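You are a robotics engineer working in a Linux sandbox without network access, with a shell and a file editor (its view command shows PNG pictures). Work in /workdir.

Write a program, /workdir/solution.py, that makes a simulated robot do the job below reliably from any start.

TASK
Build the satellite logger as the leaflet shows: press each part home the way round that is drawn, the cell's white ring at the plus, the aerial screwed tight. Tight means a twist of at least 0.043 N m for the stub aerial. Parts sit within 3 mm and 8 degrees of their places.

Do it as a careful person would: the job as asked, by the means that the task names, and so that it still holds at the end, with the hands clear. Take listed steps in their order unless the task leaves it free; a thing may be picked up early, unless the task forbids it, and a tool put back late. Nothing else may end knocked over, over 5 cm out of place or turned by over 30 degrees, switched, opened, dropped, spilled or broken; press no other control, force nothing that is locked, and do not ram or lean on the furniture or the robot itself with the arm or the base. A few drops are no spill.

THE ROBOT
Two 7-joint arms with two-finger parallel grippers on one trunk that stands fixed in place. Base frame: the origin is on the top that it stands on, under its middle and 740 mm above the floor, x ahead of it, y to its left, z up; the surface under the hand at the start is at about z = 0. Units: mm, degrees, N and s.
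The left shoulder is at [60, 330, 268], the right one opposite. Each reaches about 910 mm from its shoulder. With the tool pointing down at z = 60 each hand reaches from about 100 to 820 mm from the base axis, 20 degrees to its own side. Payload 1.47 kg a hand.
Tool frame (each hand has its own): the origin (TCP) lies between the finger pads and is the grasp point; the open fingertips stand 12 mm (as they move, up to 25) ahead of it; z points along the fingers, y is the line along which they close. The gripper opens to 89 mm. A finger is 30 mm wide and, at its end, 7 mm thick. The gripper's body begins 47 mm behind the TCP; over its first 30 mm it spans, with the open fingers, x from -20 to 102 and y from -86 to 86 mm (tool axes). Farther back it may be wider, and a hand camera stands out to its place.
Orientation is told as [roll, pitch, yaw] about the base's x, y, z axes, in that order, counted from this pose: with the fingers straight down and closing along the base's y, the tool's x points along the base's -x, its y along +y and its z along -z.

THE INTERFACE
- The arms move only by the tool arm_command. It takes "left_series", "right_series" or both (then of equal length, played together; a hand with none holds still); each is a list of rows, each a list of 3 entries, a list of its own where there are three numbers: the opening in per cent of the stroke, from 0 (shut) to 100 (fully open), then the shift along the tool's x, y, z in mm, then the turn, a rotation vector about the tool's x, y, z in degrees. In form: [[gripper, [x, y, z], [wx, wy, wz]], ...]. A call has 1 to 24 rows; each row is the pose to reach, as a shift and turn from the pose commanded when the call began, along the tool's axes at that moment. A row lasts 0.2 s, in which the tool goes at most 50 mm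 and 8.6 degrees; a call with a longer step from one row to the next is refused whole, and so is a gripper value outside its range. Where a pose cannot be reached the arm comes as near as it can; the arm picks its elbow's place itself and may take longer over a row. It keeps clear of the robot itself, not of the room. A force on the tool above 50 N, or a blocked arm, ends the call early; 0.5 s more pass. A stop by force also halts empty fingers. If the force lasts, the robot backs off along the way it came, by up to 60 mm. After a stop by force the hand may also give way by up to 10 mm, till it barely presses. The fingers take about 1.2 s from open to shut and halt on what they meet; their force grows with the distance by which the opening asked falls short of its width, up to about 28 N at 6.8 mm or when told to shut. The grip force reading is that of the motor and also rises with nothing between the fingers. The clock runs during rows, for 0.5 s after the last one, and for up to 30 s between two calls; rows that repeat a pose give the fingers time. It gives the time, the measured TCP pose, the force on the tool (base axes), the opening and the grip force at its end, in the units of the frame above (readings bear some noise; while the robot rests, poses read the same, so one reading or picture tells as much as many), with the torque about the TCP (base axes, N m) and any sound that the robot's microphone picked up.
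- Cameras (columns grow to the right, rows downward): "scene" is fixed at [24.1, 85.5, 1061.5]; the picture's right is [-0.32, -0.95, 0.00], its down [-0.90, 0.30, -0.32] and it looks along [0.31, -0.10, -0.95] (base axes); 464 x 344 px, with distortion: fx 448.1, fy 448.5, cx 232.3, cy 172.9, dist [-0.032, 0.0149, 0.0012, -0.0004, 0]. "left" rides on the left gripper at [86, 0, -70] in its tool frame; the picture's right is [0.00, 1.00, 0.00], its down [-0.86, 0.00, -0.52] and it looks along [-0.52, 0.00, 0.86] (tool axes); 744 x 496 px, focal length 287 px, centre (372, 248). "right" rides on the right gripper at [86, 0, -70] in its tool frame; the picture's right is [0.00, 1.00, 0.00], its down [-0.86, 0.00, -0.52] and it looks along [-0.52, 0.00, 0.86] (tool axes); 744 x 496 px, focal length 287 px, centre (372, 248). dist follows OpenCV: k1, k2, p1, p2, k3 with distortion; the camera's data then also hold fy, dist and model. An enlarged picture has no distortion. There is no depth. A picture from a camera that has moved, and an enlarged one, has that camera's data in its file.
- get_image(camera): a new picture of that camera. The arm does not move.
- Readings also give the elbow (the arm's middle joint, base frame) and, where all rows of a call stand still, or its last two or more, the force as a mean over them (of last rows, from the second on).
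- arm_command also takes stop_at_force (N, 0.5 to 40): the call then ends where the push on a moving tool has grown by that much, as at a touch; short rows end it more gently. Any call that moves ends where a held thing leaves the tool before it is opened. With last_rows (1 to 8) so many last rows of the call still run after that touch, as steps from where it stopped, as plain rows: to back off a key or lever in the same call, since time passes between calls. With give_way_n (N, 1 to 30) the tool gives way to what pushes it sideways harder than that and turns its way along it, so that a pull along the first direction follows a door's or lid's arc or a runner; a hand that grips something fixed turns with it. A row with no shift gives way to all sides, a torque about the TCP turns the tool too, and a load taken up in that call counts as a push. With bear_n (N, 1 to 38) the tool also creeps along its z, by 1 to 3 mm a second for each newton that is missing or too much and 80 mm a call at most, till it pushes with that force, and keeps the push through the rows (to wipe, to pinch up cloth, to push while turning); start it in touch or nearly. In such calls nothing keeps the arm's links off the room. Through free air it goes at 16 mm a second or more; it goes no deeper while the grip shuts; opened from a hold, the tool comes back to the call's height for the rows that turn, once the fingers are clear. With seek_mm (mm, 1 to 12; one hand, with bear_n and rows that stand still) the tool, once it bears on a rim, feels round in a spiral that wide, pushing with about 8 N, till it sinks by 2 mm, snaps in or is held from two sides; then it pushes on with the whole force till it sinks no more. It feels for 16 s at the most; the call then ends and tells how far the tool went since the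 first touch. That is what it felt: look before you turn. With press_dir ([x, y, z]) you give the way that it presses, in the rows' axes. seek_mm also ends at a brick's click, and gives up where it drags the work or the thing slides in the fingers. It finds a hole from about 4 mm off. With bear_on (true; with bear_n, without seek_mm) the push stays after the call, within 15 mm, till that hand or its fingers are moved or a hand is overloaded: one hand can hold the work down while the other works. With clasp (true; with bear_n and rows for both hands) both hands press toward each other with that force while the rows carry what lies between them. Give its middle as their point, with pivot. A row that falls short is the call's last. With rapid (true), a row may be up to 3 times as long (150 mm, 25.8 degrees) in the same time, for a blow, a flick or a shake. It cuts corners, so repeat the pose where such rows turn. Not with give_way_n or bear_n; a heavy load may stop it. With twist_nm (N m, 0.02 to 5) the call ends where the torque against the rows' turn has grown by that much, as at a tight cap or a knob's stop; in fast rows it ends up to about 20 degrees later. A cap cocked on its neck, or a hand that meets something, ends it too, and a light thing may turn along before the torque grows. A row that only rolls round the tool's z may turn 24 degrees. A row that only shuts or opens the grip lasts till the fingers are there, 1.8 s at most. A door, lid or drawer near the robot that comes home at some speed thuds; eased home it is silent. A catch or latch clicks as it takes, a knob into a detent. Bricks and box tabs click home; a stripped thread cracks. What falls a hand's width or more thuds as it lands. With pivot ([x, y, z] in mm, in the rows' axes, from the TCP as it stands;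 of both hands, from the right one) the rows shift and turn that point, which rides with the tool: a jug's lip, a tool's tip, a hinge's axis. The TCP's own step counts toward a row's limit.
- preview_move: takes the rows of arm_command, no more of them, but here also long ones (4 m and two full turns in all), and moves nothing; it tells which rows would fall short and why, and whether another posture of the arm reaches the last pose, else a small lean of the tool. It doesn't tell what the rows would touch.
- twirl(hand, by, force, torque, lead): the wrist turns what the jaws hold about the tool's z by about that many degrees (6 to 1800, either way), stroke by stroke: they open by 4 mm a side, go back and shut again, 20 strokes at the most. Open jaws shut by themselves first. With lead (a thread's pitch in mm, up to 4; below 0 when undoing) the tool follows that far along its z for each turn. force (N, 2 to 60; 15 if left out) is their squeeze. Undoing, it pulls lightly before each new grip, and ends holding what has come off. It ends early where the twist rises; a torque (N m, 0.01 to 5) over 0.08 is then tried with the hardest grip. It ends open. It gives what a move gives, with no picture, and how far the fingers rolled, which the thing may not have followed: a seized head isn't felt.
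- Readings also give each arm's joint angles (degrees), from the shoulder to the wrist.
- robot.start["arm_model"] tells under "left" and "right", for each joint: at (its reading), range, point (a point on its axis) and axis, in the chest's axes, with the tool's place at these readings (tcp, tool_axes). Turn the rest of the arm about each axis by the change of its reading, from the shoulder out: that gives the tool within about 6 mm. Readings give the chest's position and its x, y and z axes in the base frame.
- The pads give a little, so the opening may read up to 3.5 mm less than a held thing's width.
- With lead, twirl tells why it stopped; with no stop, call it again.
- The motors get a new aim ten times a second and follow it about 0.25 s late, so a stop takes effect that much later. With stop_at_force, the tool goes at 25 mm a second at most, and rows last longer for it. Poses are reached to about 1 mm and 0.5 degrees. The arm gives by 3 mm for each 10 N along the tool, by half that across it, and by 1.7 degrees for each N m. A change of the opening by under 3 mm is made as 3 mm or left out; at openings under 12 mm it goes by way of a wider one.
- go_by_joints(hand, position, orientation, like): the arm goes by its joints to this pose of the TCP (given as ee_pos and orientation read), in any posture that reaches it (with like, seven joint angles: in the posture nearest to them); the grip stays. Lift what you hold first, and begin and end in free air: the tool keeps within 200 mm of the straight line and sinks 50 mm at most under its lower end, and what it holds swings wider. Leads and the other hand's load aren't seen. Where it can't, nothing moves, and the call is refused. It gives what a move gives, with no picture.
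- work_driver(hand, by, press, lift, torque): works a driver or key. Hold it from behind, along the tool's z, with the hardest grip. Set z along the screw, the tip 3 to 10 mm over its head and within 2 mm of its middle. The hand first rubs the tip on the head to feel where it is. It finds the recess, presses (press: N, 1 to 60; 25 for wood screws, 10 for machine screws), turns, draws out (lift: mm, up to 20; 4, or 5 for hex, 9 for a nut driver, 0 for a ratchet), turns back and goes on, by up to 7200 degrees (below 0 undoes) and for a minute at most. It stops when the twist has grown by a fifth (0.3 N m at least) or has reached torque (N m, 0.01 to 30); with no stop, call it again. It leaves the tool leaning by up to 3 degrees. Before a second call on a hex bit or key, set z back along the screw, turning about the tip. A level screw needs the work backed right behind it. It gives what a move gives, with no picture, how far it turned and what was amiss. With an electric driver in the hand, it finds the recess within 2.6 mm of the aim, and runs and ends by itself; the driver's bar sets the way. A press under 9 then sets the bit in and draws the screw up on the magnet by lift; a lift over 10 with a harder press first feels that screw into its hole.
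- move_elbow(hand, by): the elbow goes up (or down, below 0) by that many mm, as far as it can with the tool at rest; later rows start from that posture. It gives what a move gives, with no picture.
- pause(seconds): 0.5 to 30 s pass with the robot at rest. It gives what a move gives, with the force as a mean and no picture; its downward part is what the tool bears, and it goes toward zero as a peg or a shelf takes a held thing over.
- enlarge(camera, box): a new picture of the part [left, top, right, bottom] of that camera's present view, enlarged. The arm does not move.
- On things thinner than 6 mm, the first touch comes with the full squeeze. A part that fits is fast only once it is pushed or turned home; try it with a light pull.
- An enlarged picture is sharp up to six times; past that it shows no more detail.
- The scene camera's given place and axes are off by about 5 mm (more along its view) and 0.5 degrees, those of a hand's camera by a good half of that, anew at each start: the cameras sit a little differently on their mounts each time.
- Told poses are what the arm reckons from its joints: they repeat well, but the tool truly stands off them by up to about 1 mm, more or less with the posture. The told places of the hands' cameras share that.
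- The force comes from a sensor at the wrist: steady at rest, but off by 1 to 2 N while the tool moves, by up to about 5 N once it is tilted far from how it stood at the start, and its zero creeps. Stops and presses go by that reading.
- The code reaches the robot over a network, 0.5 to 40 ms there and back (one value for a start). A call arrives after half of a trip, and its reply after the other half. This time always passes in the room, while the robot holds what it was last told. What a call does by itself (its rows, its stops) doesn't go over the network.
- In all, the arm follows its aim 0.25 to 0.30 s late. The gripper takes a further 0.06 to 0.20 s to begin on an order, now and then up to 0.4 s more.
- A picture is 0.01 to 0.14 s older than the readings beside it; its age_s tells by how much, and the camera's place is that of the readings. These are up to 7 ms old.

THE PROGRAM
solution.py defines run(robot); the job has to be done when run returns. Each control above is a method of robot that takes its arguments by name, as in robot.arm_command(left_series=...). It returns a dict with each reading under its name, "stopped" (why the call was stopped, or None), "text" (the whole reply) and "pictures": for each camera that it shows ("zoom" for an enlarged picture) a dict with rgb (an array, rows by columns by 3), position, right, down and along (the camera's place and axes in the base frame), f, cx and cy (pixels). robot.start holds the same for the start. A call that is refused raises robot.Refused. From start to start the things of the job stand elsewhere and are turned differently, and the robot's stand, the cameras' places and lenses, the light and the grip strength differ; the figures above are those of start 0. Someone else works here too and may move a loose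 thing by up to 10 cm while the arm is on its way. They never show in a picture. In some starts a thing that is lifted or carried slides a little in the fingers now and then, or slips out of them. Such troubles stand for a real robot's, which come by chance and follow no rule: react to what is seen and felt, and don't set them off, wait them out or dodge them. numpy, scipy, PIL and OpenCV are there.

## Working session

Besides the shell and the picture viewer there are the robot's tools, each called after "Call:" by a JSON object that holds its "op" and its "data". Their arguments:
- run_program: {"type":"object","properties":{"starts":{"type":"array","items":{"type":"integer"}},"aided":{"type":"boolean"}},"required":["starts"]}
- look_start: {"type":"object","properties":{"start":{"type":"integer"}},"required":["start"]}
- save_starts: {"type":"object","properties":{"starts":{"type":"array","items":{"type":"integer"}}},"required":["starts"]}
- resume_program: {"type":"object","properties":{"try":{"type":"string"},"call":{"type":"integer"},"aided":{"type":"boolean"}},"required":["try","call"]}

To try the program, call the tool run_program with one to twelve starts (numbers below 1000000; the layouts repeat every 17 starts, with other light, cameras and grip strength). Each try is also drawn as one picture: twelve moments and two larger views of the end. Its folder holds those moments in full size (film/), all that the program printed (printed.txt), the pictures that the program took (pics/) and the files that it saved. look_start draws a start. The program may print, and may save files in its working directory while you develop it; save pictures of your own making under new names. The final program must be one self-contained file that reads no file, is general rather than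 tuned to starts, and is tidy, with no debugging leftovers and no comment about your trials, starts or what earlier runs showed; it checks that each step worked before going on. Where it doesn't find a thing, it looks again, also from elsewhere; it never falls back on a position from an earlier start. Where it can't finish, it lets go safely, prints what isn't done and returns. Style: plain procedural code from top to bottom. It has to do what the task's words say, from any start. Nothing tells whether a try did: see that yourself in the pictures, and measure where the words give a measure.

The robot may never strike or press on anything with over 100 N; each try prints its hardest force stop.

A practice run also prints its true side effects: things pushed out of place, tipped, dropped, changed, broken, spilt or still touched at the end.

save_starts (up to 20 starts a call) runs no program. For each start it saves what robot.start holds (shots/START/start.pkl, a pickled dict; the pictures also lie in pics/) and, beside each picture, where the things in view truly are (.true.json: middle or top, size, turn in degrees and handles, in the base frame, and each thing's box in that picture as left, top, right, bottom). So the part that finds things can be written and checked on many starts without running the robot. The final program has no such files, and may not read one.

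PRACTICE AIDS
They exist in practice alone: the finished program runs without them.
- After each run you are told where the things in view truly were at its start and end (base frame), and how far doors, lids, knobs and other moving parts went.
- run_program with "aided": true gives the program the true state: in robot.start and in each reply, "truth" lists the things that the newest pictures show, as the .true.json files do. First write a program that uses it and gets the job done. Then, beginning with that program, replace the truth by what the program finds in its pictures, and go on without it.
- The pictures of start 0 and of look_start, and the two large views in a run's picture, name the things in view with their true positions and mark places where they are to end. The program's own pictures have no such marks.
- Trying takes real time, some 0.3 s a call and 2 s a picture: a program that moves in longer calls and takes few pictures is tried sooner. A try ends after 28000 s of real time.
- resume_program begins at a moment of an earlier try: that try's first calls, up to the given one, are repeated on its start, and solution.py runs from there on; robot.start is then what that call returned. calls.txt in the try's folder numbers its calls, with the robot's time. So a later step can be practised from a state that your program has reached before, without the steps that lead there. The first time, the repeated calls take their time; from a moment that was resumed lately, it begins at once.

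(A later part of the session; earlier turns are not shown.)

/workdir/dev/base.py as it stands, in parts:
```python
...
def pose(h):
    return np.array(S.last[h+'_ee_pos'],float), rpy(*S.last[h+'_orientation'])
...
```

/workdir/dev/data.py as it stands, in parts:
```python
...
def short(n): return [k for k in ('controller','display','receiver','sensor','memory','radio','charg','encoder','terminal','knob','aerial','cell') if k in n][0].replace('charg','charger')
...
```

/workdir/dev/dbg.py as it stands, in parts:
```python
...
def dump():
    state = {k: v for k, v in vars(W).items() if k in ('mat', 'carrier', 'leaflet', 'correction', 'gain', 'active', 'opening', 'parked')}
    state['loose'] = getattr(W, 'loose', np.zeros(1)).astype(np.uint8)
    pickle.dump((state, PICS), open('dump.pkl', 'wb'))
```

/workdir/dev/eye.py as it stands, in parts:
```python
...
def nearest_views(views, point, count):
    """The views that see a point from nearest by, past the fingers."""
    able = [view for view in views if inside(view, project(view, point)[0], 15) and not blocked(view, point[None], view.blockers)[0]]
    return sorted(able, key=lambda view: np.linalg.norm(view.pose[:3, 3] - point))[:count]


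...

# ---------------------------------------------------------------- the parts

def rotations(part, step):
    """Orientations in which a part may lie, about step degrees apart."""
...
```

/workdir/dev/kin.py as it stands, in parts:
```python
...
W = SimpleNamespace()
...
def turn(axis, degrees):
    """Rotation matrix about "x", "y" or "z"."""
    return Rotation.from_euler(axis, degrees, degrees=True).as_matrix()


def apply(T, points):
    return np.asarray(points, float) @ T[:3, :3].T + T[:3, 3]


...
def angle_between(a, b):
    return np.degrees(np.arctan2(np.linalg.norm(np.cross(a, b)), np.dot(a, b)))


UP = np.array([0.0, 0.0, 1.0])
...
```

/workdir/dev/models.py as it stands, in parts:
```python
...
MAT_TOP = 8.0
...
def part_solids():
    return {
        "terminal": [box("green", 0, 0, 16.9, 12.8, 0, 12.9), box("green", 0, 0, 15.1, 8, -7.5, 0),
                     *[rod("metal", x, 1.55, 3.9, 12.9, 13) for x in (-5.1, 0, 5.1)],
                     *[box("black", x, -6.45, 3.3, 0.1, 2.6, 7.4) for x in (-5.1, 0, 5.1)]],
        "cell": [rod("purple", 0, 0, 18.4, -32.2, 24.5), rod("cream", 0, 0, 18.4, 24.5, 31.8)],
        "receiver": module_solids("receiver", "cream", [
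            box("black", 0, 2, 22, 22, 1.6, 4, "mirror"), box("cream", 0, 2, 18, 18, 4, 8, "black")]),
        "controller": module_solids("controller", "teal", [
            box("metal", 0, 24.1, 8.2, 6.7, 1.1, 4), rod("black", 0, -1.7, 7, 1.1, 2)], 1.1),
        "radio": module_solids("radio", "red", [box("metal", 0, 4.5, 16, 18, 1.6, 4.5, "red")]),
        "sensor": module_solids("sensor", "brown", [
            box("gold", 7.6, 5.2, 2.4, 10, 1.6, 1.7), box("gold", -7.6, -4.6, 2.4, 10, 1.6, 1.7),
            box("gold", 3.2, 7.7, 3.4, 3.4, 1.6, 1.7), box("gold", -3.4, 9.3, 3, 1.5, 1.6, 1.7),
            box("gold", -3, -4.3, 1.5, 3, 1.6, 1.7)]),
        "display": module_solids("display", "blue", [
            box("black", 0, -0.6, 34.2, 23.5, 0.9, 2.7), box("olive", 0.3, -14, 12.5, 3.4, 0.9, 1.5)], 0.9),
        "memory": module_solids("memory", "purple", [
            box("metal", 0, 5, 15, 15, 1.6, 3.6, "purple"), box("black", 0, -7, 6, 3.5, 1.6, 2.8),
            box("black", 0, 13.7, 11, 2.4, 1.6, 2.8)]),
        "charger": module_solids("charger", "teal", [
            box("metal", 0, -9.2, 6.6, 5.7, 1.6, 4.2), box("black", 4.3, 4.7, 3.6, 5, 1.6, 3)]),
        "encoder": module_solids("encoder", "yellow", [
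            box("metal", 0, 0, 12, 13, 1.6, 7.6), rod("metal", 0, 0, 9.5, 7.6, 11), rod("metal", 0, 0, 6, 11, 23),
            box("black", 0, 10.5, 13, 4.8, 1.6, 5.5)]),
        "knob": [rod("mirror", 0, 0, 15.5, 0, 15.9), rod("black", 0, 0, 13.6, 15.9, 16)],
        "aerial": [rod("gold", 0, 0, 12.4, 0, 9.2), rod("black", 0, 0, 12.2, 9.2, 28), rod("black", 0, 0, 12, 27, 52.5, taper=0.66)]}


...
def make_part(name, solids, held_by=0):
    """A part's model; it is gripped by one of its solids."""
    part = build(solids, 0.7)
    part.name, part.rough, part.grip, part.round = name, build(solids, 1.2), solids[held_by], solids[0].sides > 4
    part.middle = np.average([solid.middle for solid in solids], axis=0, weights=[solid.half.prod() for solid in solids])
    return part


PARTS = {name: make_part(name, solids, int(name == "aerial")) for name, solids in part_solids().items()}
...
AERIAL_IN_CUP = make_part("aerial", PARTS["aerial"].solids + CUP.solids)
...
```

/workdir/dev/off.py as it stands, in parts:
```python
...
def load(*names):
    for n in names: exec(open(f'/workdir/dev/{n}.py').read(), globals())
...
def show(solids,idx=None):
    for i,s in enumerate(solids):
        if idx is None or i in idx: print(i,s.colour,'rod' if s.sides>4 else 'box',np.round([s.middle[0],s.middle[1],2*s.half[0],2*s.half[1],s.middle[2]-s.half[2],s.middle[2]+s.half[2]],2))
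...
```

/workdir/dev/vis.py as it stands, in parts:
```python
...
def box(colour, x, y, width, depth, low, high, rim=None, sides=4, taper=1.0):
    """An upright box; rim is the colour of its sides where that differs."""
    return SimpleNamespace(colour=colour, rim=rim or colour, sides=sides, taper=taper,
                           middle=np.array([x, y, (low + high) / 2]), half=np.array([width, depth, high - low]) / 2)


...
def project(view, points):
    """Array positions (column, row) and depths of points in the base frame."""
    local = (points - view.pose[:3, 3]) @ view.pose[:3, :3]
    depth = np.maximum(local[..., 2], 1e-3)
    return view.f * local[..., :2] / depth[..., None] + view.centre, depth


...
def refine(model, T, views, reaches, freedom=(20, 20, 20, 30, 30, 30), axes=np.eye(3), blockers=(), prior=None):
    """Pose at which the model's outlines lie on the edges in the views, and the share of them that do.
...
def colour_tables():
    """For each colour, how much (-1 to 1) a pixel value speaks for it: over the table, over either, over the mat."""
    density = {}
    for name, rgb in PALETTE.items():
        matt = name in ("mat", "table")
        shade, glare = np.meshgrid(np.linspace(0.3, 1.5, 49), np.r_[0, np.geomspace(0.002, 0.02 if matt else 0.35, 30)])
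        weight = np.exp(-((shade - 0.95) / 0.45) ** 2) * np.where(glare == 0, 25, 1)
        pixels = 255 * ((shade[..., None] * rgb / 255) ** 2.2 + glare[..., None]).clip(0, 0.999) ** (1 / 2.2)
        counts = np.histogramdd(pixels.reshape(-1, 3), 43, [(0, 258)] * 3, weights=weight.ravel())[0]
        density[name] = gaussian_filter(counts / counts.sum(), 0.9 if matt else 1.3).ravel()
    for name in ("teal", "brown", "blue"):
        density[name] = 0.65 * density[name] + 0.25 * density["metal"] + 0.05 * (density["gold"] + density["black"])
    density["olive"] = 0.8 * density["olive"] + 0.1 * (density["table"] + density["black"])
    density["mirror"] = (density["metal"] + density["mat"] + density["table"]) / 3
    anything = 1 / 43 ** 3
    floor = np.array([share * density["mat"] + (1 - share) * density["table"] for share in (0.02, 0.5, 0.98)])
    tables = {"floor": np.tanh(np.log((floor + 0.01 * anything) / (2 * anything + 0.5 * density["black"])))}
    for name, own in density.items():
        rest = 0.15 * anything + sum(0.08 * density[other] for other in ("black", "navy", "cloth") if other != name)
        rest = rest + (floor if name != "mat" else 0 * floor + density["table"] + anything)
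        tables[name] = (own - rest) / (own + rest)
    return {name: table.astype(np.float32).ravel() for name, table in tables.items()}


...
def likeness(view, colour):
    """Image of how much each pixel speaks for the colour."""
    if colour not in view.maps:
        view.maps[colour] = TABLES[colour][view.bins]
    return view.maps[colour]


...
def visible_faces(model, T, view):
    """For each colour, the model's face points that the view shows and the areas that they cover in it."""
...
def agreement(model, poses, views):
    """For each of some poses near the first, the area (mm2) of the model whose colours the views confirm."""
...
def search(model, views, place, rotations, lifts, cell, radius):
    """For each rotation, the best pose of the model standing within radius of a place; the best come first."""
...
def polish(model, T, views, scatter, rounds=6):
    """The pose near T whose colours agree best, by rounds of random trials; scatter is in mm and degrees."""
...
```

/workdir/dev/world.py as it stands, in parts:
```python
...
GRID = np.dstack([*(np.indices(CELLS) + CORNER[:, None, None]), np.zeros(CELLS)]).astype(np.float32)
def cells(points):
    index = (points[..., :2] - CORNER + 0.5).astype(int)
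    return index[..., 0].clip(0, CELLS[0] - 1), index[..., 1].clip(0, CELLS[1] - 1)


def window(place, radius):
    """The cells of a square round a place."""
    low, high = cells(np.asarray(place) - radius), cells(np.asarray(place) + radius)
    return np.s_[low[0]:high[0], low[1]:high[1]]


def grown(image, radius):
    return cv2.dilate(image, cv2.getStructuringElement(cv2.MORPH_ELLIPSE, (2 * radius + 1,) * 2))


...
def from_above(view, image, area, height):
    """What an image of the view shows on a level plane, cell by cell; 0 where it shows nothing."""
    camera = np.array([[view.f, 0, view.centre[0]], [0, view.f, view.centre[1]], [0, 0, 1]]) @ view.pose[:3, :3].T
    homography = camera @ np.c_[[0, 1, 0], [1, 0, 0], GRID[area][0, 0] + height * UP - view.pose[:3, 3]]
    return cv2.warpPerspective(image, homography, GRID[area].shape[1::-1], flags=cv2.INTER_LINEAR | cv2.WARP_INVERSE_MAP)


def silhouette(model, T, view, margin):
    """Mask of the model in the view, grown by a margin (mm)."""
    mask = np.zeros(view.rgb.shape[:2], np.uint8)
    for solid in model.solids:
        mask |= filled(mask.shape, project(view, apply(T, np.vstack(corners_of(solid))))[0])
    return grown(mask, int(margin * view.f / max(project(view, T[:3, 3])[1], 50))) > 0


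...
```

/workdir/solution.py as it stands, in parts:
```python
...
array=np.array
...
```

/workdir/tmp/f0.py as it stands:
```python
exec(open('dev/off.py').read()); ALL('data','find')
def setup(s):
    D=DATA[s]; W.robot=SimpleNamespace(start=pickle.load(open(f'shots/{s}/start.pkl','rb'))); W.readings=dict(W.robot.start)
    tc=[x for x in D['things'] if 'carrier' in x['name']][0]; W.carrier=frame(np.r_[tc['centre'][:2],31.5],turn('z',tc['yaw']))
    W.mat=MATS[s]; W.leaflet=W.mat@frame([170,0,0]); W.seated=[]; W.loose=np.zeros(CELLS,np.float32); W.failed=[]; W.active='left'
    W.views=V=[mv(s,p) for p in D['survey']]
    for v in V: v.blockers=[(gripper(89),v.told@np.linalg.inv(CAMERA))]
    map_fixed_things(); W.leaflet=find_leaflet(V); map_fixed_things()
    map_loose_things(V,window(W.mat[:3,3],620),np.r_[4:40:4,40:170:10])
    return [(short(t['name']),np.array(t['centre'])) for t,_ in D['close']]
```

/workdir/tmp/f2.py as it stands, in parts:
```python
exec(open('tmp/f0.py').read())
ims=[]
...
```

```bash
cd /workdir && pgrep -af python | head; ls dev runs | tr '\n' ' '
cat > dev/find.py <<'EOF'


def spots(part, count):
    """The places on the table where something stands out and shows most of the part's colours."""
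    area, colours = window(W.mat[:3, 3], 620), set(part.colours) - {"black", "olive", "metal", "gold"} or {"black"}
    total, weight = 0, 1e-9
    for view in W.views:
        seen = from_above(view, 1 - silhouette(*view.blockers[0], view, 3).astype(np.float32), area, 14) > 0.99
        nearness = seen * (400 / np.linalg.norm(GRID[area] - view.pose[:3, 3], axis=-1)) ** 12
        contrast = ((cv2.absdiff(view.balanced, cv2.medianBlur(view.balanced, 55)).max(-1) - np.float32(15)) / 25).clip(0, 1)
        image = contrast * np.max([likeness(view, colour) for colour in colours], axis=0).clip(0)
        total, weight = total + nearness * from_above(view, image, area, 14), weight + nearness
    merit = cv2.GaussianBlur((total / weight * (W.fixed[area] <= MAT_TOP) * (weight > 1e-3)).astype(np.float32), (0, 0), 5)
    peaks = (merit == grown(merit, 12)) & (merit > 0.05) & (GRID[area][..., 0] > 0)
    return (GRID[area][peaks] + W.floor[area][peaks][:, None] * UP)[np.argsort(-merit[peaks])[:count]], np.sort(merit[peaks])[::-1]
EOF
cat > tmp/f1.py <<'EOF'
exec(open('tmp/f0.py').read())
order=list(PARTS)
for s in STARTS:
    setup(s); out=[]; t0=time.time()
    things={(short(t['name']),tuple(t['centre'])) for t in DATA[s]['things'] if not any(k in t['name'] for k in ('board','leaflet','shirt'))}
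    for n in PARTS:
        places,m=spots(PARTS[n],999)
        gone=[c[:2] for n2,c in things if order.index(n2)<order.index(n)]
        if gone:
            keep=cdist(places[:,:2],gone).min(1)>16; places,m=places[keep],m[keep]
        d=cdist(places[:,:2],[c[:2] for n2,c in things if n2==n])
        for x in d.T:
            k=np.argmax(x<20) if (x<20).any() else -1
            out.append('%s %s(%.2f)'%(n[:4],k,m[k] if k>=0 else 0))
    print(s,' '.join(out),'%.0fs'%(time.time()-t0),flush=True)
EOF
timeout 560 python3 tmp/f1.py
```

```text
dev: base.py carr.py close.py data.py dbg.py eye.py find.py grip.py kin.py leaf.py models.py mot.py mot0.py off.py plan.py sheet.py t1.py t10.py t2.py t3.py t4.py t5.py t6.py t7.py t8.py t9.py vis.py world.py  runs: 002_start0 003_start0 004_start0 005_start0 006_start0 007_start0 008_start0 009_start12 009_start7 010_start0 010_start1 010_start10 010_start14 010_start16 010_start2 010_start4 010_start7 011_start0 012_start0 013_start0 014_start0 015_start0 016_start0 017_start0 018_start0 019_start0 020_start0 021_start0 022_start0 0 term 1(0.93) term 0(0.93) cell 1(0.82) rece 3(0.56) cont 1(0.71) radi 0(0.79) sens 0(0.72) disp 0(0.59) memo 1(0.63) char 1(0.57) enco -1(0.00) knob 1(0.34) aeri 0(0.94) 10s
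1 term 0(0.91) term 1(0.91) cell 0(0.90) rece 2(0.50) cont 0(0.80) radi 0(0.80) sens 0(0.70) disp 1(0.56) memo 1(0.44) char 0(0.71) enco 2(0.52) knob 2(0.14) aeri 0(0.95) 11s
2 term 0(0.92) term 1(0.90) cell 1(0.75) rece 2(0.53) cont 0(0.84) radi 0(0.69) sens 0(0.75) disp 1(0.59) memo 1(0.66) char 1(0.56) enco 1(0.69) knob -1(0.00) aeri 0(0.95) 11s
4 term 1(0.92) term 0(0.93) cell 2(0.83) rece 1(0.77) cont 0(0.88) radi 0(0.81) sens 0(0.71) disp 0(0.58) memo 1(0.67) char 1(0.72) enco 2(0.75) knob -1(0.00) aeri 0(0.93) 10s
7 term 0(0.93) term 1(0.91) cell 2(0.80) rece 1(0.77) cont 0(0.86) radi 0(0.78) sens 0(0.69) disp 1(0.60) memo 1(0.64) char 0(0.63) enco 1(0.42) knob -1(0.00) aeri 0(0.93) 10s
10 term 0(0.92) term 1(0.91) cell 0(0.88) rece 2(0.52) cont -1(0.00) radi 0(0.72) sens 1(0.69) disp 1(0.59) memo 0(0.74) char 5(0.25) enco 2(0.70) knob -1(0.00) aeri 2(0.92) 10s
14 term 2(0.81) term 0(0.92) cell 1(0.85) rece 5(0.43) cont 0(0.85) radi 0(0.65) sens 1(0.69) disp 1(0.61) memo 1(0.67) char 1(0.62) enco 1(0.71) knob 1(0.16) aeri 1(0.94) 11s
16 term 1(0.88) term 0(0.89) cell 1(0.85) rece 0(0.92) cont 1(0.63) radi 0(0.69) sens 0(0.72) disp 0(0.62) memo 1(0.74) char 0(0.65) enco 2(0.54) knob -1(0.00) aeri 2(0.89) 10s
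```

```bash
cd /workdir && python3 - <<'EOF'
s=open('dev/find.py').read()
s=s.replace("axis=0).clip(0)\n","axis=0).clip(0.25)\n")
open('dev/find.py','w').write(s)
EOF
cat > tmp/f3.py <<'EOF'
exec(open('tmp/f0.py').read())
order=list(PARTS); rows=[]
for s in STARTS[int(sys.argv[1])::2]:
    setup(s); t0=time.time()
    things={(short(t['name']),tuple(t['centre'])) for t in DATA[s]['things'] if not any(k in t['name'] for k in ('board','leaflet','shirt'))}
    for n in PARTS:
        places,m=spots(PARTS[n],999); part=AERIAL_IN_CUP if n=='aerial' else PARTS[n]
        gone=[c[:2] for n2,c in things if order.index(n2)<order.index(n)]
        if gone:
            keep=cdist(places[:,:2],gone).min(1)>16; places,m=places[keep],m[keep]
        rots=rotations(part,30) if n!='aerial' else [np.eye(3)]
        for place,merit in zip(places[:8 if not part.round else 40],m):
            V=nearest_views(W.views,place+10*UP,3)
            if len(V)<2: continue
            sc,T=search(part.rough,V,place,rots,(0,6),2,24)[0]
            T=polish(part.rough,T,V,(2,2,2,10,10,10),4)
            T,sh=refine(part.rough,T,V,(3,2.5,2),(2,2,2,6,6,6))
            area=np.mean([sum(x[2].sum() for x in visible_faces(part.rough,T,v)) for v in V])
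            mid=apply(T,part.middle); ok=min(np.linalg.norm(mid[:2]-c[:2]) for n2,c in things if n2==n)<10
            stale=bool(gone) and cdist([mid[:2]],gone).min()<12
            if not stale: rows.append((s,n,ok,merit,sc,agreement(part.rough,[T],V)[0],area,sh,mid))
    print(s,time.time()-t0,flush=True)
pickle.dump(rows,open(f'tmp/f3_{sys.argv[1]}.pkl','wb'))
EOF
export OMP_NUM_THREADS=1 OPENBLAS_NUM_THREADS=1; (timeout 570 python3 tmp/f3.py 0 & timeout 570 python3 tmp/f3.py 1; wait)
```

```text
0 53.30696749687195
1 53.28014898300171
4 52.24960541725159
2 53.27105236053467
10 53.411075592041016
7 52.973360776901245
14 54.42948341369629
16 55.68615674972534
```

```bash
cd /workdir && cat > tmp/f4.py <<'EOF'
import pickle, numpy as np
R=pickle.load(open('tmp/f3_0.pkl','rb'))+pickle.load(open('tmp/f3_1.pkl','rb'))
names=list(dict.fromkeys(r[1] for r in R))
F={'merit':lambda r:r[3],'search':lambda r:r[4],'ratio':lambda r:r[5]/r[6],'share':lambda r:r[7],'sh+r':lambda r:r[7]+0.5*r[5]/r[6],'sh+r+m':lambda r:r[7]+0.5*r[5]/r[6]+0.5*r[3]}
for k,f in F.items():
    out=[]
    for n in names:
        ranks=[]
        for s in sorted({r[0] for r in R}):
            rr=sorted([r for r in R if r[0]==s and r[1]==n],key=f,reverse=True); ok=[r[2] for r in rr]
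            ranks.append(str(min(ok.index(True),9)) if True in ok else 'x')
        out.append(n[:4]+' '+''.join(ranks))
    print('%7s'%k,' '.join(out))
for n in names:
    print(n[:4],'true',' '.join('%.2f/%.2f'%(r[7],r[5]/r[6]) for r in R if r[1]==n and r[2])[:150],'| false',' '.join('%.2f/%.2f'%(r[7],r[5]/r[6]) for r in sorted([r for r in R if r[1]==n and not r[2]],key=F['sh+r'],reverse=True)[:4]))
EOF
python3 tmp/f4.py
```

```text
  merit term 00000000 cell 10120011 rece 34211350 cont 10000202 radi 00000000 sens 00001121 disp 00000010 memo 00000000 char 10100x00 enco 02121222 knob 1299xx19 aeri 00000212
 search term 00000000 cell 00000000 rece 01000210 cont 00000000 radi 00000000 sens 10110101 disp 00000010 memo 00000000 char 00100x00 enco 00000000 knob 0090xx39 aeri 10120102
  ratio term 00000000 cell 00000000 rece 12200210 cont 00100111 radi 00000000 sens 10110120 disp 11201022 memo 00000000 char 01400x00 enco 00000000 knob 0090xx99 aeri 10010003
  share term 00000000 cell 00000000 rece 00000000 cont 00001000 radi 00000000 sens 00000000 disp 00000000 memo 00000000 char 00000x00 enco 00000000 knob 1092xx03 aeri 00000000
   sh+r term 00000000 cell 00000000 rece 00000010 cont 00000000 radi 00000000 sens 00000000 disp 00000000 memo 00000000 char 00000x00 enco 00000000 knob 0092xx09 aeri 00000000
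 sh+r+m term 00000000 cell 00000000 rece 00000130 cont 00000000 radi 00000000 sens 00000000 disp 00000000 memo 00000000 char 00000x00 enco 00000000 knob 0091xx09 aeri 00000000
term true 0.67/0.97 0.53/0.83 0.72/0.94 0.78/0.96 0.57/0.86 0.34/0.81 0.75/0.94 0.41/0.73 0.68/0.95 0.55/0.71 0.52/0.83 0.57/0.88 0.71/0.94 0.79/0.95 0.53/0.88  | false 0.50/0.76 0.46/0.82 0.50/0.74 0.45/0.82
cell true 0.82/0.80 0.77/0.87 0.79/0.79 0.78/0.78 0.84/0.91 0.84/0.91 0.83/0.89 0.83/0.89 0.81/0.79 0.88/0.88 0.63/0.76 0.64/0.76 0.87/0.85 0.87/0.86 0.82/0.80  | false 0.35/0.35 0.44/-0.06 0.40/0.00 0.37/-0.04
rece true 0.56/0.28 0.57/0.24 0.63/0.77 0.35/-0.13 0.61/0.02 0.64/0.57 0.37/-0.02 0.77/0.87 | false 0.29/0.31 0.41/0.03 0.36/0.04 0.35/0.04
cont true 0.43/0.39 0.58/0.35 0.46/0.40 0.64/0.44 0.79/0.86 0.61/0.53 0.58/0.37 0.59/0.36 0.58/0.37 | false 0.49/0.23 0.47/0.16 0.44/0.19 0.40/0.23
radi true 0.82/0.91 0.70/0.67 0.84/0.88 0.52/0.55 0.52/0.55 0.86/0.91 0.79/0.85 0.85/0.88 0.82/0.90 | false 0.55/0.12 0.37/0.17 0.34/0.22 0.28/0.34
sens true 0.83/0.78 0.81/0.82 0.83/0.74 0.80/0.73 0.83/0.78 0.80/0.75 0.83/0.75 0.82/0.77 | false 0.56/0.76 0.57/0.72 0.51/0.77 0.47/0.75
disp true 0.70/0.35 0.68/0.32 0.68/0.27 0.62/0.19 0.63/0.31 0.64/0.30 0.66/0.28 0.62/0.26 | false 0.38/0.58 0.47/0.32 0.48/0.29 0.41/0.41
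memo true 0.69/0.65 0.62/0.72 0.75/0.83 0.75/0.79 0.56/0.45 0.78/0.79 0.57/0.54 0.68/0.42 | false 0.31/0.56 0.43/0.12 0.40/0.17 0.44/0.08
char true 0.76/0.68 0.65/0.44 0.71/0.64 0.58/0.61 0.56/0.58 0.53/0.51 0.74/0.73 | false 0.48/0.62 0.53/0.48 0.44/0.64 0.58/0.32
enco true 0.40/0.58 0.67/0.76 0.61/0.64 0.58/0.59 0.75/0.83 0.73/0.77 0.70/0.79 0.40/0.16 0.64/0.41 0.67/0.40 0.68/0.74 | false 0.35/-0.04 0.32/-0.04 0.36/-0.19 0.29/-0.05
knob true 0.43/0.32 0.27/-0.25 0.58/0.10 0.60/0.38 0.38/0.17 0.35/-0.14 | false 0.46/0.17 0.42/0.21 0.46/0.12 0.37/0.27
aeri true 0.66/0.68 0.70/0.76 0.67/0.76 0.67/0.72 0.72/0.80 0.68/0.72 0.72/0.75 0.68/0.63 | false 0.25/0.74 0.22/0.79 0.26/0.69 0.24/0.66
```

```bash
cd /workdir && cat > tmp/f5.py <<'EOF'
exec(open('tmp/f0.py').read())
cols=[]
for s,name in [(s,'knob') for s in STARTS]+[(10,'charger')]:
    setup(s); c=np.array([t['centre'] for t in DATA[s]['things'] if name[:5] in t['name']][0])
    V=nearest_views(W.views,c,3); col=[]
    for v in V:
        p,d=project(v,c); r=28*v.f/d; sc=90/r
        col.append(cv2.warpAffine(v.rgb,np.array([[sc,0,90-sc*p[0]],[0,sc,90-sc*p[1]]]),(180,180),flags=cv2.INTER_CUBIC))
    while len(col)<3: col.append(col[0]*0)
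    cols.append(np.vstack(col)); P,m=spots(PARTS[name],999); d=np.linalg.norm(P[:,:2]-c[:2],axis=1); print(s,c,d.argmin(),d.min().round(),m[d.argmin()],len(P))
cv2.imwrite('tmp/a.png',np.hstack(cols)[...,::-1])
EOF
python3 tmp/f5.py
```

```text
0 [ 278. -327.   16.] 4 2.0 0.40407938 102
1 [ 388. -286.   16.] 8 1.0 0.26325023 98
2 [ 115. -252.    8.] 21 7.0 0.22309019 94
4 [ 225. -448.   16.] 26 3.0 0.20886494 90
7 [ 190. -234.    8.] 30 4.0 0.19335413 92
10 [  93. -146.    8.] 22 7.0 0.22531879 98
14 [ 224. -528.   16.] 6 4.0 0.32200658 86
16 [ 202. -284.   16.] 20 11.0 0.22979383 89
10 [ 368. -243.   17.] 11 3.0 0.35377848 93
```

View /workdir/tmp/a.png

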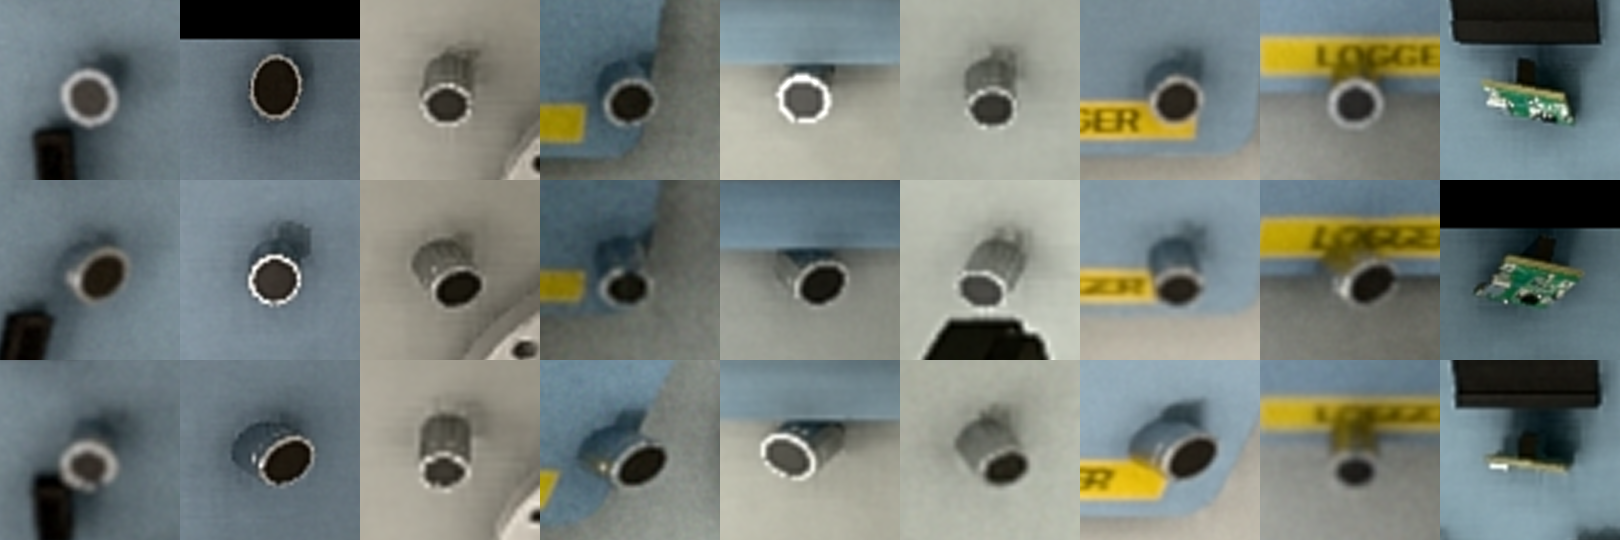

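```bash
cd /workdir && cat > dev/find.py <<'EOF'


def cue(part, view, area):
    """Map of how much the view stands out in the part's colours; for the knob, of its dark top in a bright ring."""
    contrast = ((cv2.absdiff(view.balanced, cv2.medianBlur(view.balanced, 55)).max(-1) - np.float32(15)) / 25).clip(0, 1)
    colours = set(part.colours) - {"black", "olive", "metal", "gold"} or {"black"}
    found = from_above(view, contrast * np.max([likeness(view, colour) for colour in colours], axis=0).clip(0.25), area, 14)
    if part.name == "knob":
        grey = np.where(W.floor[area] > 0, *(from_above(view, view.rgb[..., 1].astype(np.float32), area, z + 16) for z in (MAT_TOP, 0)))
        ring = cv2.circle(np.zeros((15, 15), np.uint8), (7, 7), 7, 1)
        found += grown((cv2.erode(grown(grey, 1), ring) - grown(grey, 3)).clip(0, 30), 4) / 10
    return found


def spots(part):
    """The places on the table where the wide views show most cues of the part, the best first."""
    area, total, weight = window(W.mat[:3, 3], 620), 0, 1e-9
    for view in W.views:
        seen = from_above(view, 1 - silhouette(*view.blockers[0], view, 3).astype(np.float32), area, 14) > 0.99
        nearness = seen * (400 / np.linalg.norm(GRID[area] - view.pose[:3, 3], axis=-1)) ** 8
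        total, weight = total + nearness * cue(part, view, area), weight + nearness
    merit = cv2.GaussianBlur((total / weight * (W.fixed[area] <= MAT_TOP) * (weight > 1e-2)).astype(np.float32), (0, 0), 5)
    peaks = (merit == grown(merit, 12)) & (merit > 0.05) & (GRID[area][..., 0] > 0)
    return (GRID[area][peaks] + W.floor[area][peaks][:, None] * UP)[np.argsort(-merit[peaks])], np.sort(merit[peaks])[::-1]
EOF
sed -i 's/spots(PARTS\[name\],999)/spots(PARTS[name])/; s/m\[d.argmin()\],len(P)/m[d.argmin()],m[:4]/' tmp/f5.py; python3 tmp/f5.py
```

```text
0 [ 278. -327.   16.] 0 1.0 1.7759436 [1.78 0.83 0.62 0.6 ]
1 [ 388. -286.   16.] 0 1.0 1.3273337 [1.33 0.78 0.6  0.52]
2 [ 115. -252.    8.] 0 1.0 1.422374 [1.42 0.74 0.61 0.61]
4 [ 225. -448.   16.] 0 2.0 1.5299157 [1.53 0.83 0.75 0.63]
7 [ 190. -234.    8.] 0 1.0 1.5374746 [1.54 0.8  0.75 0.69]
10 [  93. -146.    8.] 0 1.0 1.5635248 [1.56 0.95 0.81 0.62]
14 [ 224. -528.   16.] 0 1.0 1.715683 [1.72 0.82 0.78 0.61]
16 [ 202. -284.   16.] 3 4.0 0.62673986 [0.82 0.77 0.64 0.63]
10 [ 368. -243.   17.] 11 3.0 0.3419413 [0.76 0.63 0.6  0.6 ]
```

```bash
cd /workdir && python3 - <<'EOF'
s=open('dev/eye.py').read()
a=s.index('# ---------------------------------------------------------------- the parts')
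open('dev/eye.py','w').write(s[:a].rstrip('\n')+'\n')
s=open('dev/models.py').read()
s=s.replace('''    part.middle = np.average''','''    part.size = np.ptp(part.hull, axis=0).max()
    part.middle = np.average''')
open('dev/models.py','w').write(s)
EOF
cat > dev/find.py <<'EOF'


# ---------------------------------------------------------------- finding the parts

def cue(part, view, area):
    """Map of how much the view stands out in the part's colours; for the knob, of its dark top in a bright ring."""
    contrast = ((cv2.absdiff(view.balanced, cv2.medianBlur(view.balanced, 55)).max(-1) - np.float32(15)) / 25).clip(0, 1)
    colours = set(part.colours) - {"black", "olive", "metal", "gold"} or {"black"}
    found = from_above(view, contrast * np.max([likeness(view, colour) for colour in colours], axis=0).clip(0.25), area, 14)
    if part.name == "knob":
        grey = np.where(W.floor[area] > 0, *(from_above(view, view.rgb[..., 1].astype(np.float32), area, z + 16) for z in (MAT_TOP, 0)))
        ring = cv2.circle(np.zeros((15, 15), np.uint8), (7, 7), 7, 1)
        found += grown((cv2.erode(grown(grey, 1), ring) - grown(grey, 3)).clip(0, 30), 4) / 10
    return found


def spots(part):
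    """The places on the table where the wide views show most cues of the part, each with its merit, the best first."""
    area, total, weight = window(W.mat[:3, 3], 620), 0, 1e-9
    for view in W.views:
        seen = from_above(view, 1 - silhouette(*view.blockers[0], view, 3).astype(np.float32), area, 14) > 0.99
        nearness = seen * (400 / np.linalg.norm(GRID[area] - view.pose[:3, 3], axis=-1)) ** 8
        total, weight = total + nearness * cue(part, view, area), weight + nearness
    merit = cv2.GaussianBlur((total / weight * (W.fixed[area] <= MAT_TOP) * (weight > 1e-2)).astype(np.float32), (0, 0), 5)
    peaks = (merit == grown(merit, 12)) & (merit > 0.05) & (GRID[area][..., 0] > 0)
    return sorted(zip(GRID[area][peaks] + W.floor[area][peaks][:, None] * UP, merit[peaks]), key=lambda spot: -spot[1])


def rotations(part, step):
    """Orientations in which a part may lie, about step degrees apart."""
    slants = np.arange(0, 181, 1.5 * step)
    tilts = [turn("y", slant) for slant in slants]
    if not part.round:
        tilts += [turn(axis, sign * slant) for axis, sign in (("y", -1), ("x", 1), ("x", -1)) for slant in slants[1:-1]]
    return [turn("z", yaw) @ R for R in tilts for yaw in range(0, 1 if part.round and abs(R[2, 2]) > 0.99 else 360, step)]


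def forms(part, step):
    """The models that the part may show as, each with its orientations."""
    return [(part, rotations(part, step))] + [(AERIAL_IN_CUP, [np.eye(3)])] * (part.name == "aerial")


def colour_share(model, T, views):
    """How much (-1 to 1) of what the views should show of the model has its colours."""
    area = np.mean([sum(areas.sum() for _, _, areas in visible_faces(model, T, view)) for view in views])
    return agreement(model, [T], views)[0] / max(area, 1)


def sightings(part):
    """The places where the wide views show something like the part, the likeliest first."""
    found = []
    for place, merit in [spot for spot in spots(part) if not emptied(spot[0])][:14]:
        views = nearest_views(W.views, place + 10 * UP, 3)
        for model, turns in forms(part, 30) if len(views) > 1 else ():
            T = search(model.rough, views, place, turns, (0, 6), 2, min(0.7 * part.size, 26))[0][1]
            T, share = refine(model.rough, polish(model.rough, T, views, (2, 2, 2, 10, 10, 10), 4), views, (3, 2.5, 2), (2, 2, 2, 6, 6, 6))
            found.append((share + (colour_share(model.rough, T, views) + merit) / 4, apply(T, part.middle)))
    places = []
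    for _, place in sorted(found, key=lambda entry: -entry[0]):
        if not emptied(place) and all(np.linalg.norm(place - earlier) > 15 for earlier in places):
            places.append(place)
    return places


def emptied(place):
    """Whether a part has been taken from the place since the wide views were made."""
    return any(np.linalg.norm((place - middle)[:2]) < 14 for middle in W.taken)


def difference(part, A, B):
    """How far (mm) the part's corners lie apart in two poses, at the most; a round part is taken by its axis."""
    points = np.outer(part.hull[:, 2], UP) if part.round else part.hull
    return np.linalg.norm(apply(A, points) - apply(B, points), axis=1).max()


def fit(part, views, place):
    """The pose of the part near a place on the floor that explains the views best, and the share of its edges that they show."""
    results = []
    for model, turns in forms(part, 15):
        picks = []
        for _, T in search(model.rough, views, place, turns, (0, 5, 10), 1.6, min(0.6 * part.size, 26)):
            if len(picks) < 8 and all(difference(part, T, pick) > 9 for pick in picks):
                picks.append(T)
        for T in picks:
            T = polish(model.rough, T, views, (1.5, 1.5, 2, 8, 8, 6))
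            T, share = refine(model, T, views, (1.5, 1.2, 1, 0.7, 0.6), (2, 2, 2, 6, 6, 6))
            results.append((share + colour_share(model, T, views) / 2, T, share))
    return max(results, key=lambda result: result[0])[1:]
EOF
cat > tmp/f6.py <<'EOF'
exec(open('tmp/f0.py').read())
order=list(PARTS); rows=[]
for s in STARTS[int(sys.argv[1])::2]:
    setup(s); t0=time.time(); out=[]
    for t,ps in DATA[s]['close']:
        n=short(t['name']); V=[mv(s,p) for p in ps]; c=np.array(t['centre']); c[:2]+=[2,-2]; c[2]=W.floor[cells(c)]
        part=PARTS[n]; T,sh=fit(part,V,c); mid=apply(T,(part.hull.min(0)+part.hull.max(0))/2)
        yaw=np.degrees(np.arctan2(T[1,0],T[0,0])); tilt=angle_between(T[:3,2],UP)
        bad=np.linalg.norm(mid-t['centre'])>3.5 or (not part.round and (abs(tilt-t['tilt'])>8 or abs((yaw-t['yaw']+180)%360-180)>10))
        line='%s %.2f/%.2f%s'%(n[:4],sh,colour_share(part,T,V),' BAD(%.0f,%.0f/%d,%.0f)'%(np.linalg.norm(mid-t['centre']),tilt,t['tilt'],(yaw-t['yaw']+180)%360-180) if bad else '')
        alike={'charger':['terminal','controller'],'controller':['terminal'],'encoder':['sensor'],'memory':['cell','display'],'aerial':['knob','sensor','display'],'knob':['receiver']}.get(n,[])
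        for m in alike:
            T,sh=fit(PARTS[m],V,c); line+=' [%s %.2f/%.2f]'%(m[:4],sh,colour_share(PARTS[m],T,V))
        out.append(line)
    print(s,', '.join(out),'%.0fs'%(time.time()-t0),flush=True)
EOF
export OMP_NUM_THREADS=1 OPENBLAS_NUM_THREADS=1; (timeout 570 python3 tmp/f6.py 0 & timeout 570 python3 tmp/f6.py 1; wait)
```

```text
0 cont 0.71/0.66 [term 0.54/0.45], disp 0.75/0.80, sens 0.82/0.81, memo 0.89/0.81 [cell 0.47/-0.12] [disp 0.15/-0.15], radi 0.93/0.91, char 0.68/0.50 [term 0.44/0.28] [cont 0.32/0.12], enco 0.54/0.73 BAD(2,122/112,-2) [sens 0.37/0.56], term 0.70/0.98, term 0.78/0.92, knob 0.63/0.56 [rece 0.14/-0.15], aeri 0.74/0.70 [knob 0.23/0.20] [sens 0.16/0.55] [disp 0.17/0.42], cell 0.78/0.81 24s
1 cont 0.68/0.81 [term 0.54/0.46], disp 0.78/0.79, rece 0.78/0.20, sens 0.86/0.82, memo 0.86/0.64 [cell 0.30/-0.26] [disp 0.16/0.61], radi 0.89/0.94, char 0.82/0.11 [term 0.56/-0.15] [cont 0.41/-0.17], enco 0.85/0.78 [sens 0.68/0.82], term 0.82/0.99, term 0.82/0.92, knob 0.70/0.56 [rece 0.10/-0.30], aeri 0.71/0.77 [knob 0.19/0.25] [sens 0.12/0.58] [disp 0.15/0.46], cell 0.84/0.96 25s
2 cont 0.81/0.51 [term 0.41/-0.04], disp 0.80/0.76, sens 0.84/0.82, memo 0.88/0.89 [cell 0.36/-0.09] [disp 0.15/-0.26], radi 0.88/0.89, term 0.81/0.96, enco 0.82/0.57 [sens 0.37/0.58], term 0.73/0.99, aeri 0.74/0.75 [knob 0.23/0.17] [sens 0.16/0.45] [disp 0.13/0.47], cell 0.85/0.97 18s
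4 disp 0.71/0.81, rece 0.70/0.73, sens 0.81/0.81, memo 0.84/0.87 [cell 0.46/-0.26] [disp 0.22/-0.25], radi 0.81/0.93, enco 0.82/0.31 [sens 0.33/0.21], term 0.69/0.97, term 0.66/0.97, knob 0.57/0.50 [rece 0.17/-0.07], aeri 0.61/0.72 [knob 0.21/0.16] [sens 0.19/0.46] [disp 0.17/0.47], cell 0.81/0.97 18s
7 disp 0.73/0.25, rece 0.65/0.87, sens 0.81/0.81, memo 0.82/0.81 [cell 0.47/-0.22] [disp 0.06/0.07], radi 0.94/0.89, char 0.78/0.51 [term 0.47/0.14] [cont 0.33/0.13], enco 0.85/0.85 [sens 0.28/0.71], term 0.78/0.98, knob 0.66/0.08 [rece 0.15/-0.32], aeri 0.76/0.67 [knob 0.23/0.15] [sens 0.19/0.45] [disp 0.18/0.41], cell 0.85/0.89 21s
10 cont 0.75/0.61 [term 0.45/0.34], disp 0.76/0.77, rece 0.73/0.27, sens 0.78/0.84, radi 0.89/0.91, char 0.72/0.60 [term 0.33/-0.56] [cont 0.14/0.57], enco 0.88/0.62 [sens 0.14/0.30], term 0.78/0.95, term 0.74/0.96, aeri 0.74/0.71 [knob 0.20/0.17] [sens 0.20/0.46] [disp 0.15/0.45], cell 0.84/0.96 19s
16 disp 0.76/0.71, rece 0.72/0.92, sens 0.79/0.77, radi 0.85/0.92, char 0.68/0.64 [term 0.48/0.22] [cont 0.33/0.16], enco 0.86/0.75 [sens 0.49/0.42], term 0.82/0.91, term 0.67/0.88 BAD(2,90/90,49), aeri 0.96/-0.00 BAD(9,4/0,82) [knob 0.34/0.09] [sens 0.53/0.22] [disp 0.50/0.09], cell 0.67/0.09 BAD(11,99/0,173) 17s
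14 disp 0.49/0.24 BAD(6,20/0,1), rece 0.67/0.19, sens 0.79/0.77, memo 0.83/0.87 [cell 0.30/-0.01] [disp 0.22/-0.29], radi 0.80/0.63, char 0.73/0.46 [term 0.52/0.15] [cont 0.36/0.02], term 0.80/0.95 BAD(2,90/90,-97), term 0.81/0.99, knob 0.75/0.55 [rece 0.14/-0.27], aeri 0.71/0.68 [knob 0.15/0.24] [sens 0.22/0.44] [disp 0.16/0.45], cell 0.81/0.95 20s
```

```bash
cd /workdir && python3 - <<'EOF'
s=open('dev/vis.py').read()
s=s.replace('''    density["mirror"] =''','''    density["glass"] = 0.6 * density["black"] + 0.2 * (density["grey"] + density["metal"])
    density["mirror"] =''')
open('dev/vis.py','w').write(s)
s=open('dev/models.py').read()
s=s.replace('box("black", 0, -0.6, 34.2','box("glass", 0, -0.6, 34.2')
open('dev/models.py','w').write(s)
s=open('dev/find.py').read()
s=s.replace('''{"black", "olive", "metal", "gold"}''','''{"black", "glass", "olive", "metal", "gold"}''')
s=s.replace('''            T, share = refine(model, T, views, (1.5, 1.2, 1, 0.7, 0.6), (2, 2, 2, 6, 6, 6))
            results.append((share + colour_share(model, T, views) / 2, T, share))
    return max(results, key=lambda result: result[0])[1:]''','''            for reaches in ((2, 2, 1.5, 1.2), (1.2, 1, 0.7, 0.6)):
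                T, share = refine(model, T, views, reaches, (2, 2, 2, 6, 6, 6))
            results.append((share + colour_share(model, T, views) / 2, T, share))
    return max(results, key=lambda result: result[0])[1:]''')
open('dev/find.py','w').write(s)
EOF
sed -i 's/for m in alike:/for m in alike if len(sys.argv)>2 else ():/' tmp/f6.py
export OMP_NUM_THREADS=1 OPENBLAS_NUM_THREADS=1; (timeout 570 python3 tmp/f6.py 0 & timeout 570 python3 tmp/f6.py 1; wait)
```

```text
0 cont 0.72/0.67, disp 0.75/0.69, sens 0.83/0.81, memo 0.89/0.81, radi 0.93/0.91, char 0.67/0.50, enco 0.55/0.72 BAD(2,123/112,-1), term 0.70/0.98, term 0.79/0.92, knob 0.82/0.64, aeri 0.74/0.70, cell 0.79/0.81 15s
1 cont 0.68/0.81, disp 0.82/0.67, rece 0.78/0.20, sens 0.86/0.82, memo 0.86/0.64, radi 0.89/0.94, char 0.82/0.09, enco 0.85/0.78, term 0.82/0.99, term 0.82/0.92, knob 0.76/0.61, aeri 0.71/0.77, cell 0.84/0.96 16s
2 cont 0.79/0.51, disp 0.82/0.68, sens 0.84/0.82, memo 0.87/0.89, radi 0.88/0.88, term 0.81/0.96, enco 0.82/0.57, term 0.73/0.99, aeri 0.74/0.75, cell 0.85/0.97 14s
4 disp 0.69/0.67, rece 0.70/0.73, sens 0.81/0.81, memo 0.84/0.87, radi 0.81/0.92, enco 0.83/0.31, term 0.69/0.97, term 0.71/0.96, knob 0.74/0.53, aeri 0.61/0.72, cell 0.82/0.97 15s
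7 disp 0.75/0.70, rece 0.65/0.87, sens 0.81/0.81, memo 0.82/0.81, radi 0.94/0.89, char 0.79/0.51, enco 0.85/0.85, term 0.79/0.98, knob 0.80/0.07, aeri 0.76/0.66, cell 0.85/0.89 15s
10 cont 0.76/0.61, disp 0.72/0.64, rece 0.73/0.27, sens 0.78/0.84, radi 0.89/0.91, char 0.73/0.60, enco 0.88/0.62, term 0.78/0.95, term 0.80/0.97, aeri 0.73/0.71, cell 0.84/0.96 14s
14 disp 0.73/0.67, rece 0.68/0.19, sens 0.79/0.77, memo 0.83/0.87, radi 0.79/0.63, char 0.74/0.46, term 0.82/0.96, term 0.81/0.99, knob 0.74/0.55, aeri 0.71/0.68, cell 0.81/0.95 13s
16 disp 0.80/0.66, rece 0.72/0.92, sens 0.79/0.76, radi 0.84/0.92, char 0.67/0.64, enco 0.86/0.75, term 0.82/0.91, term 0.67/0.89, aeri 0.96/-0.00 BAD(9,3/0,82), cell 0.67/0.09 BAD(11,99/0,173) 13s
```

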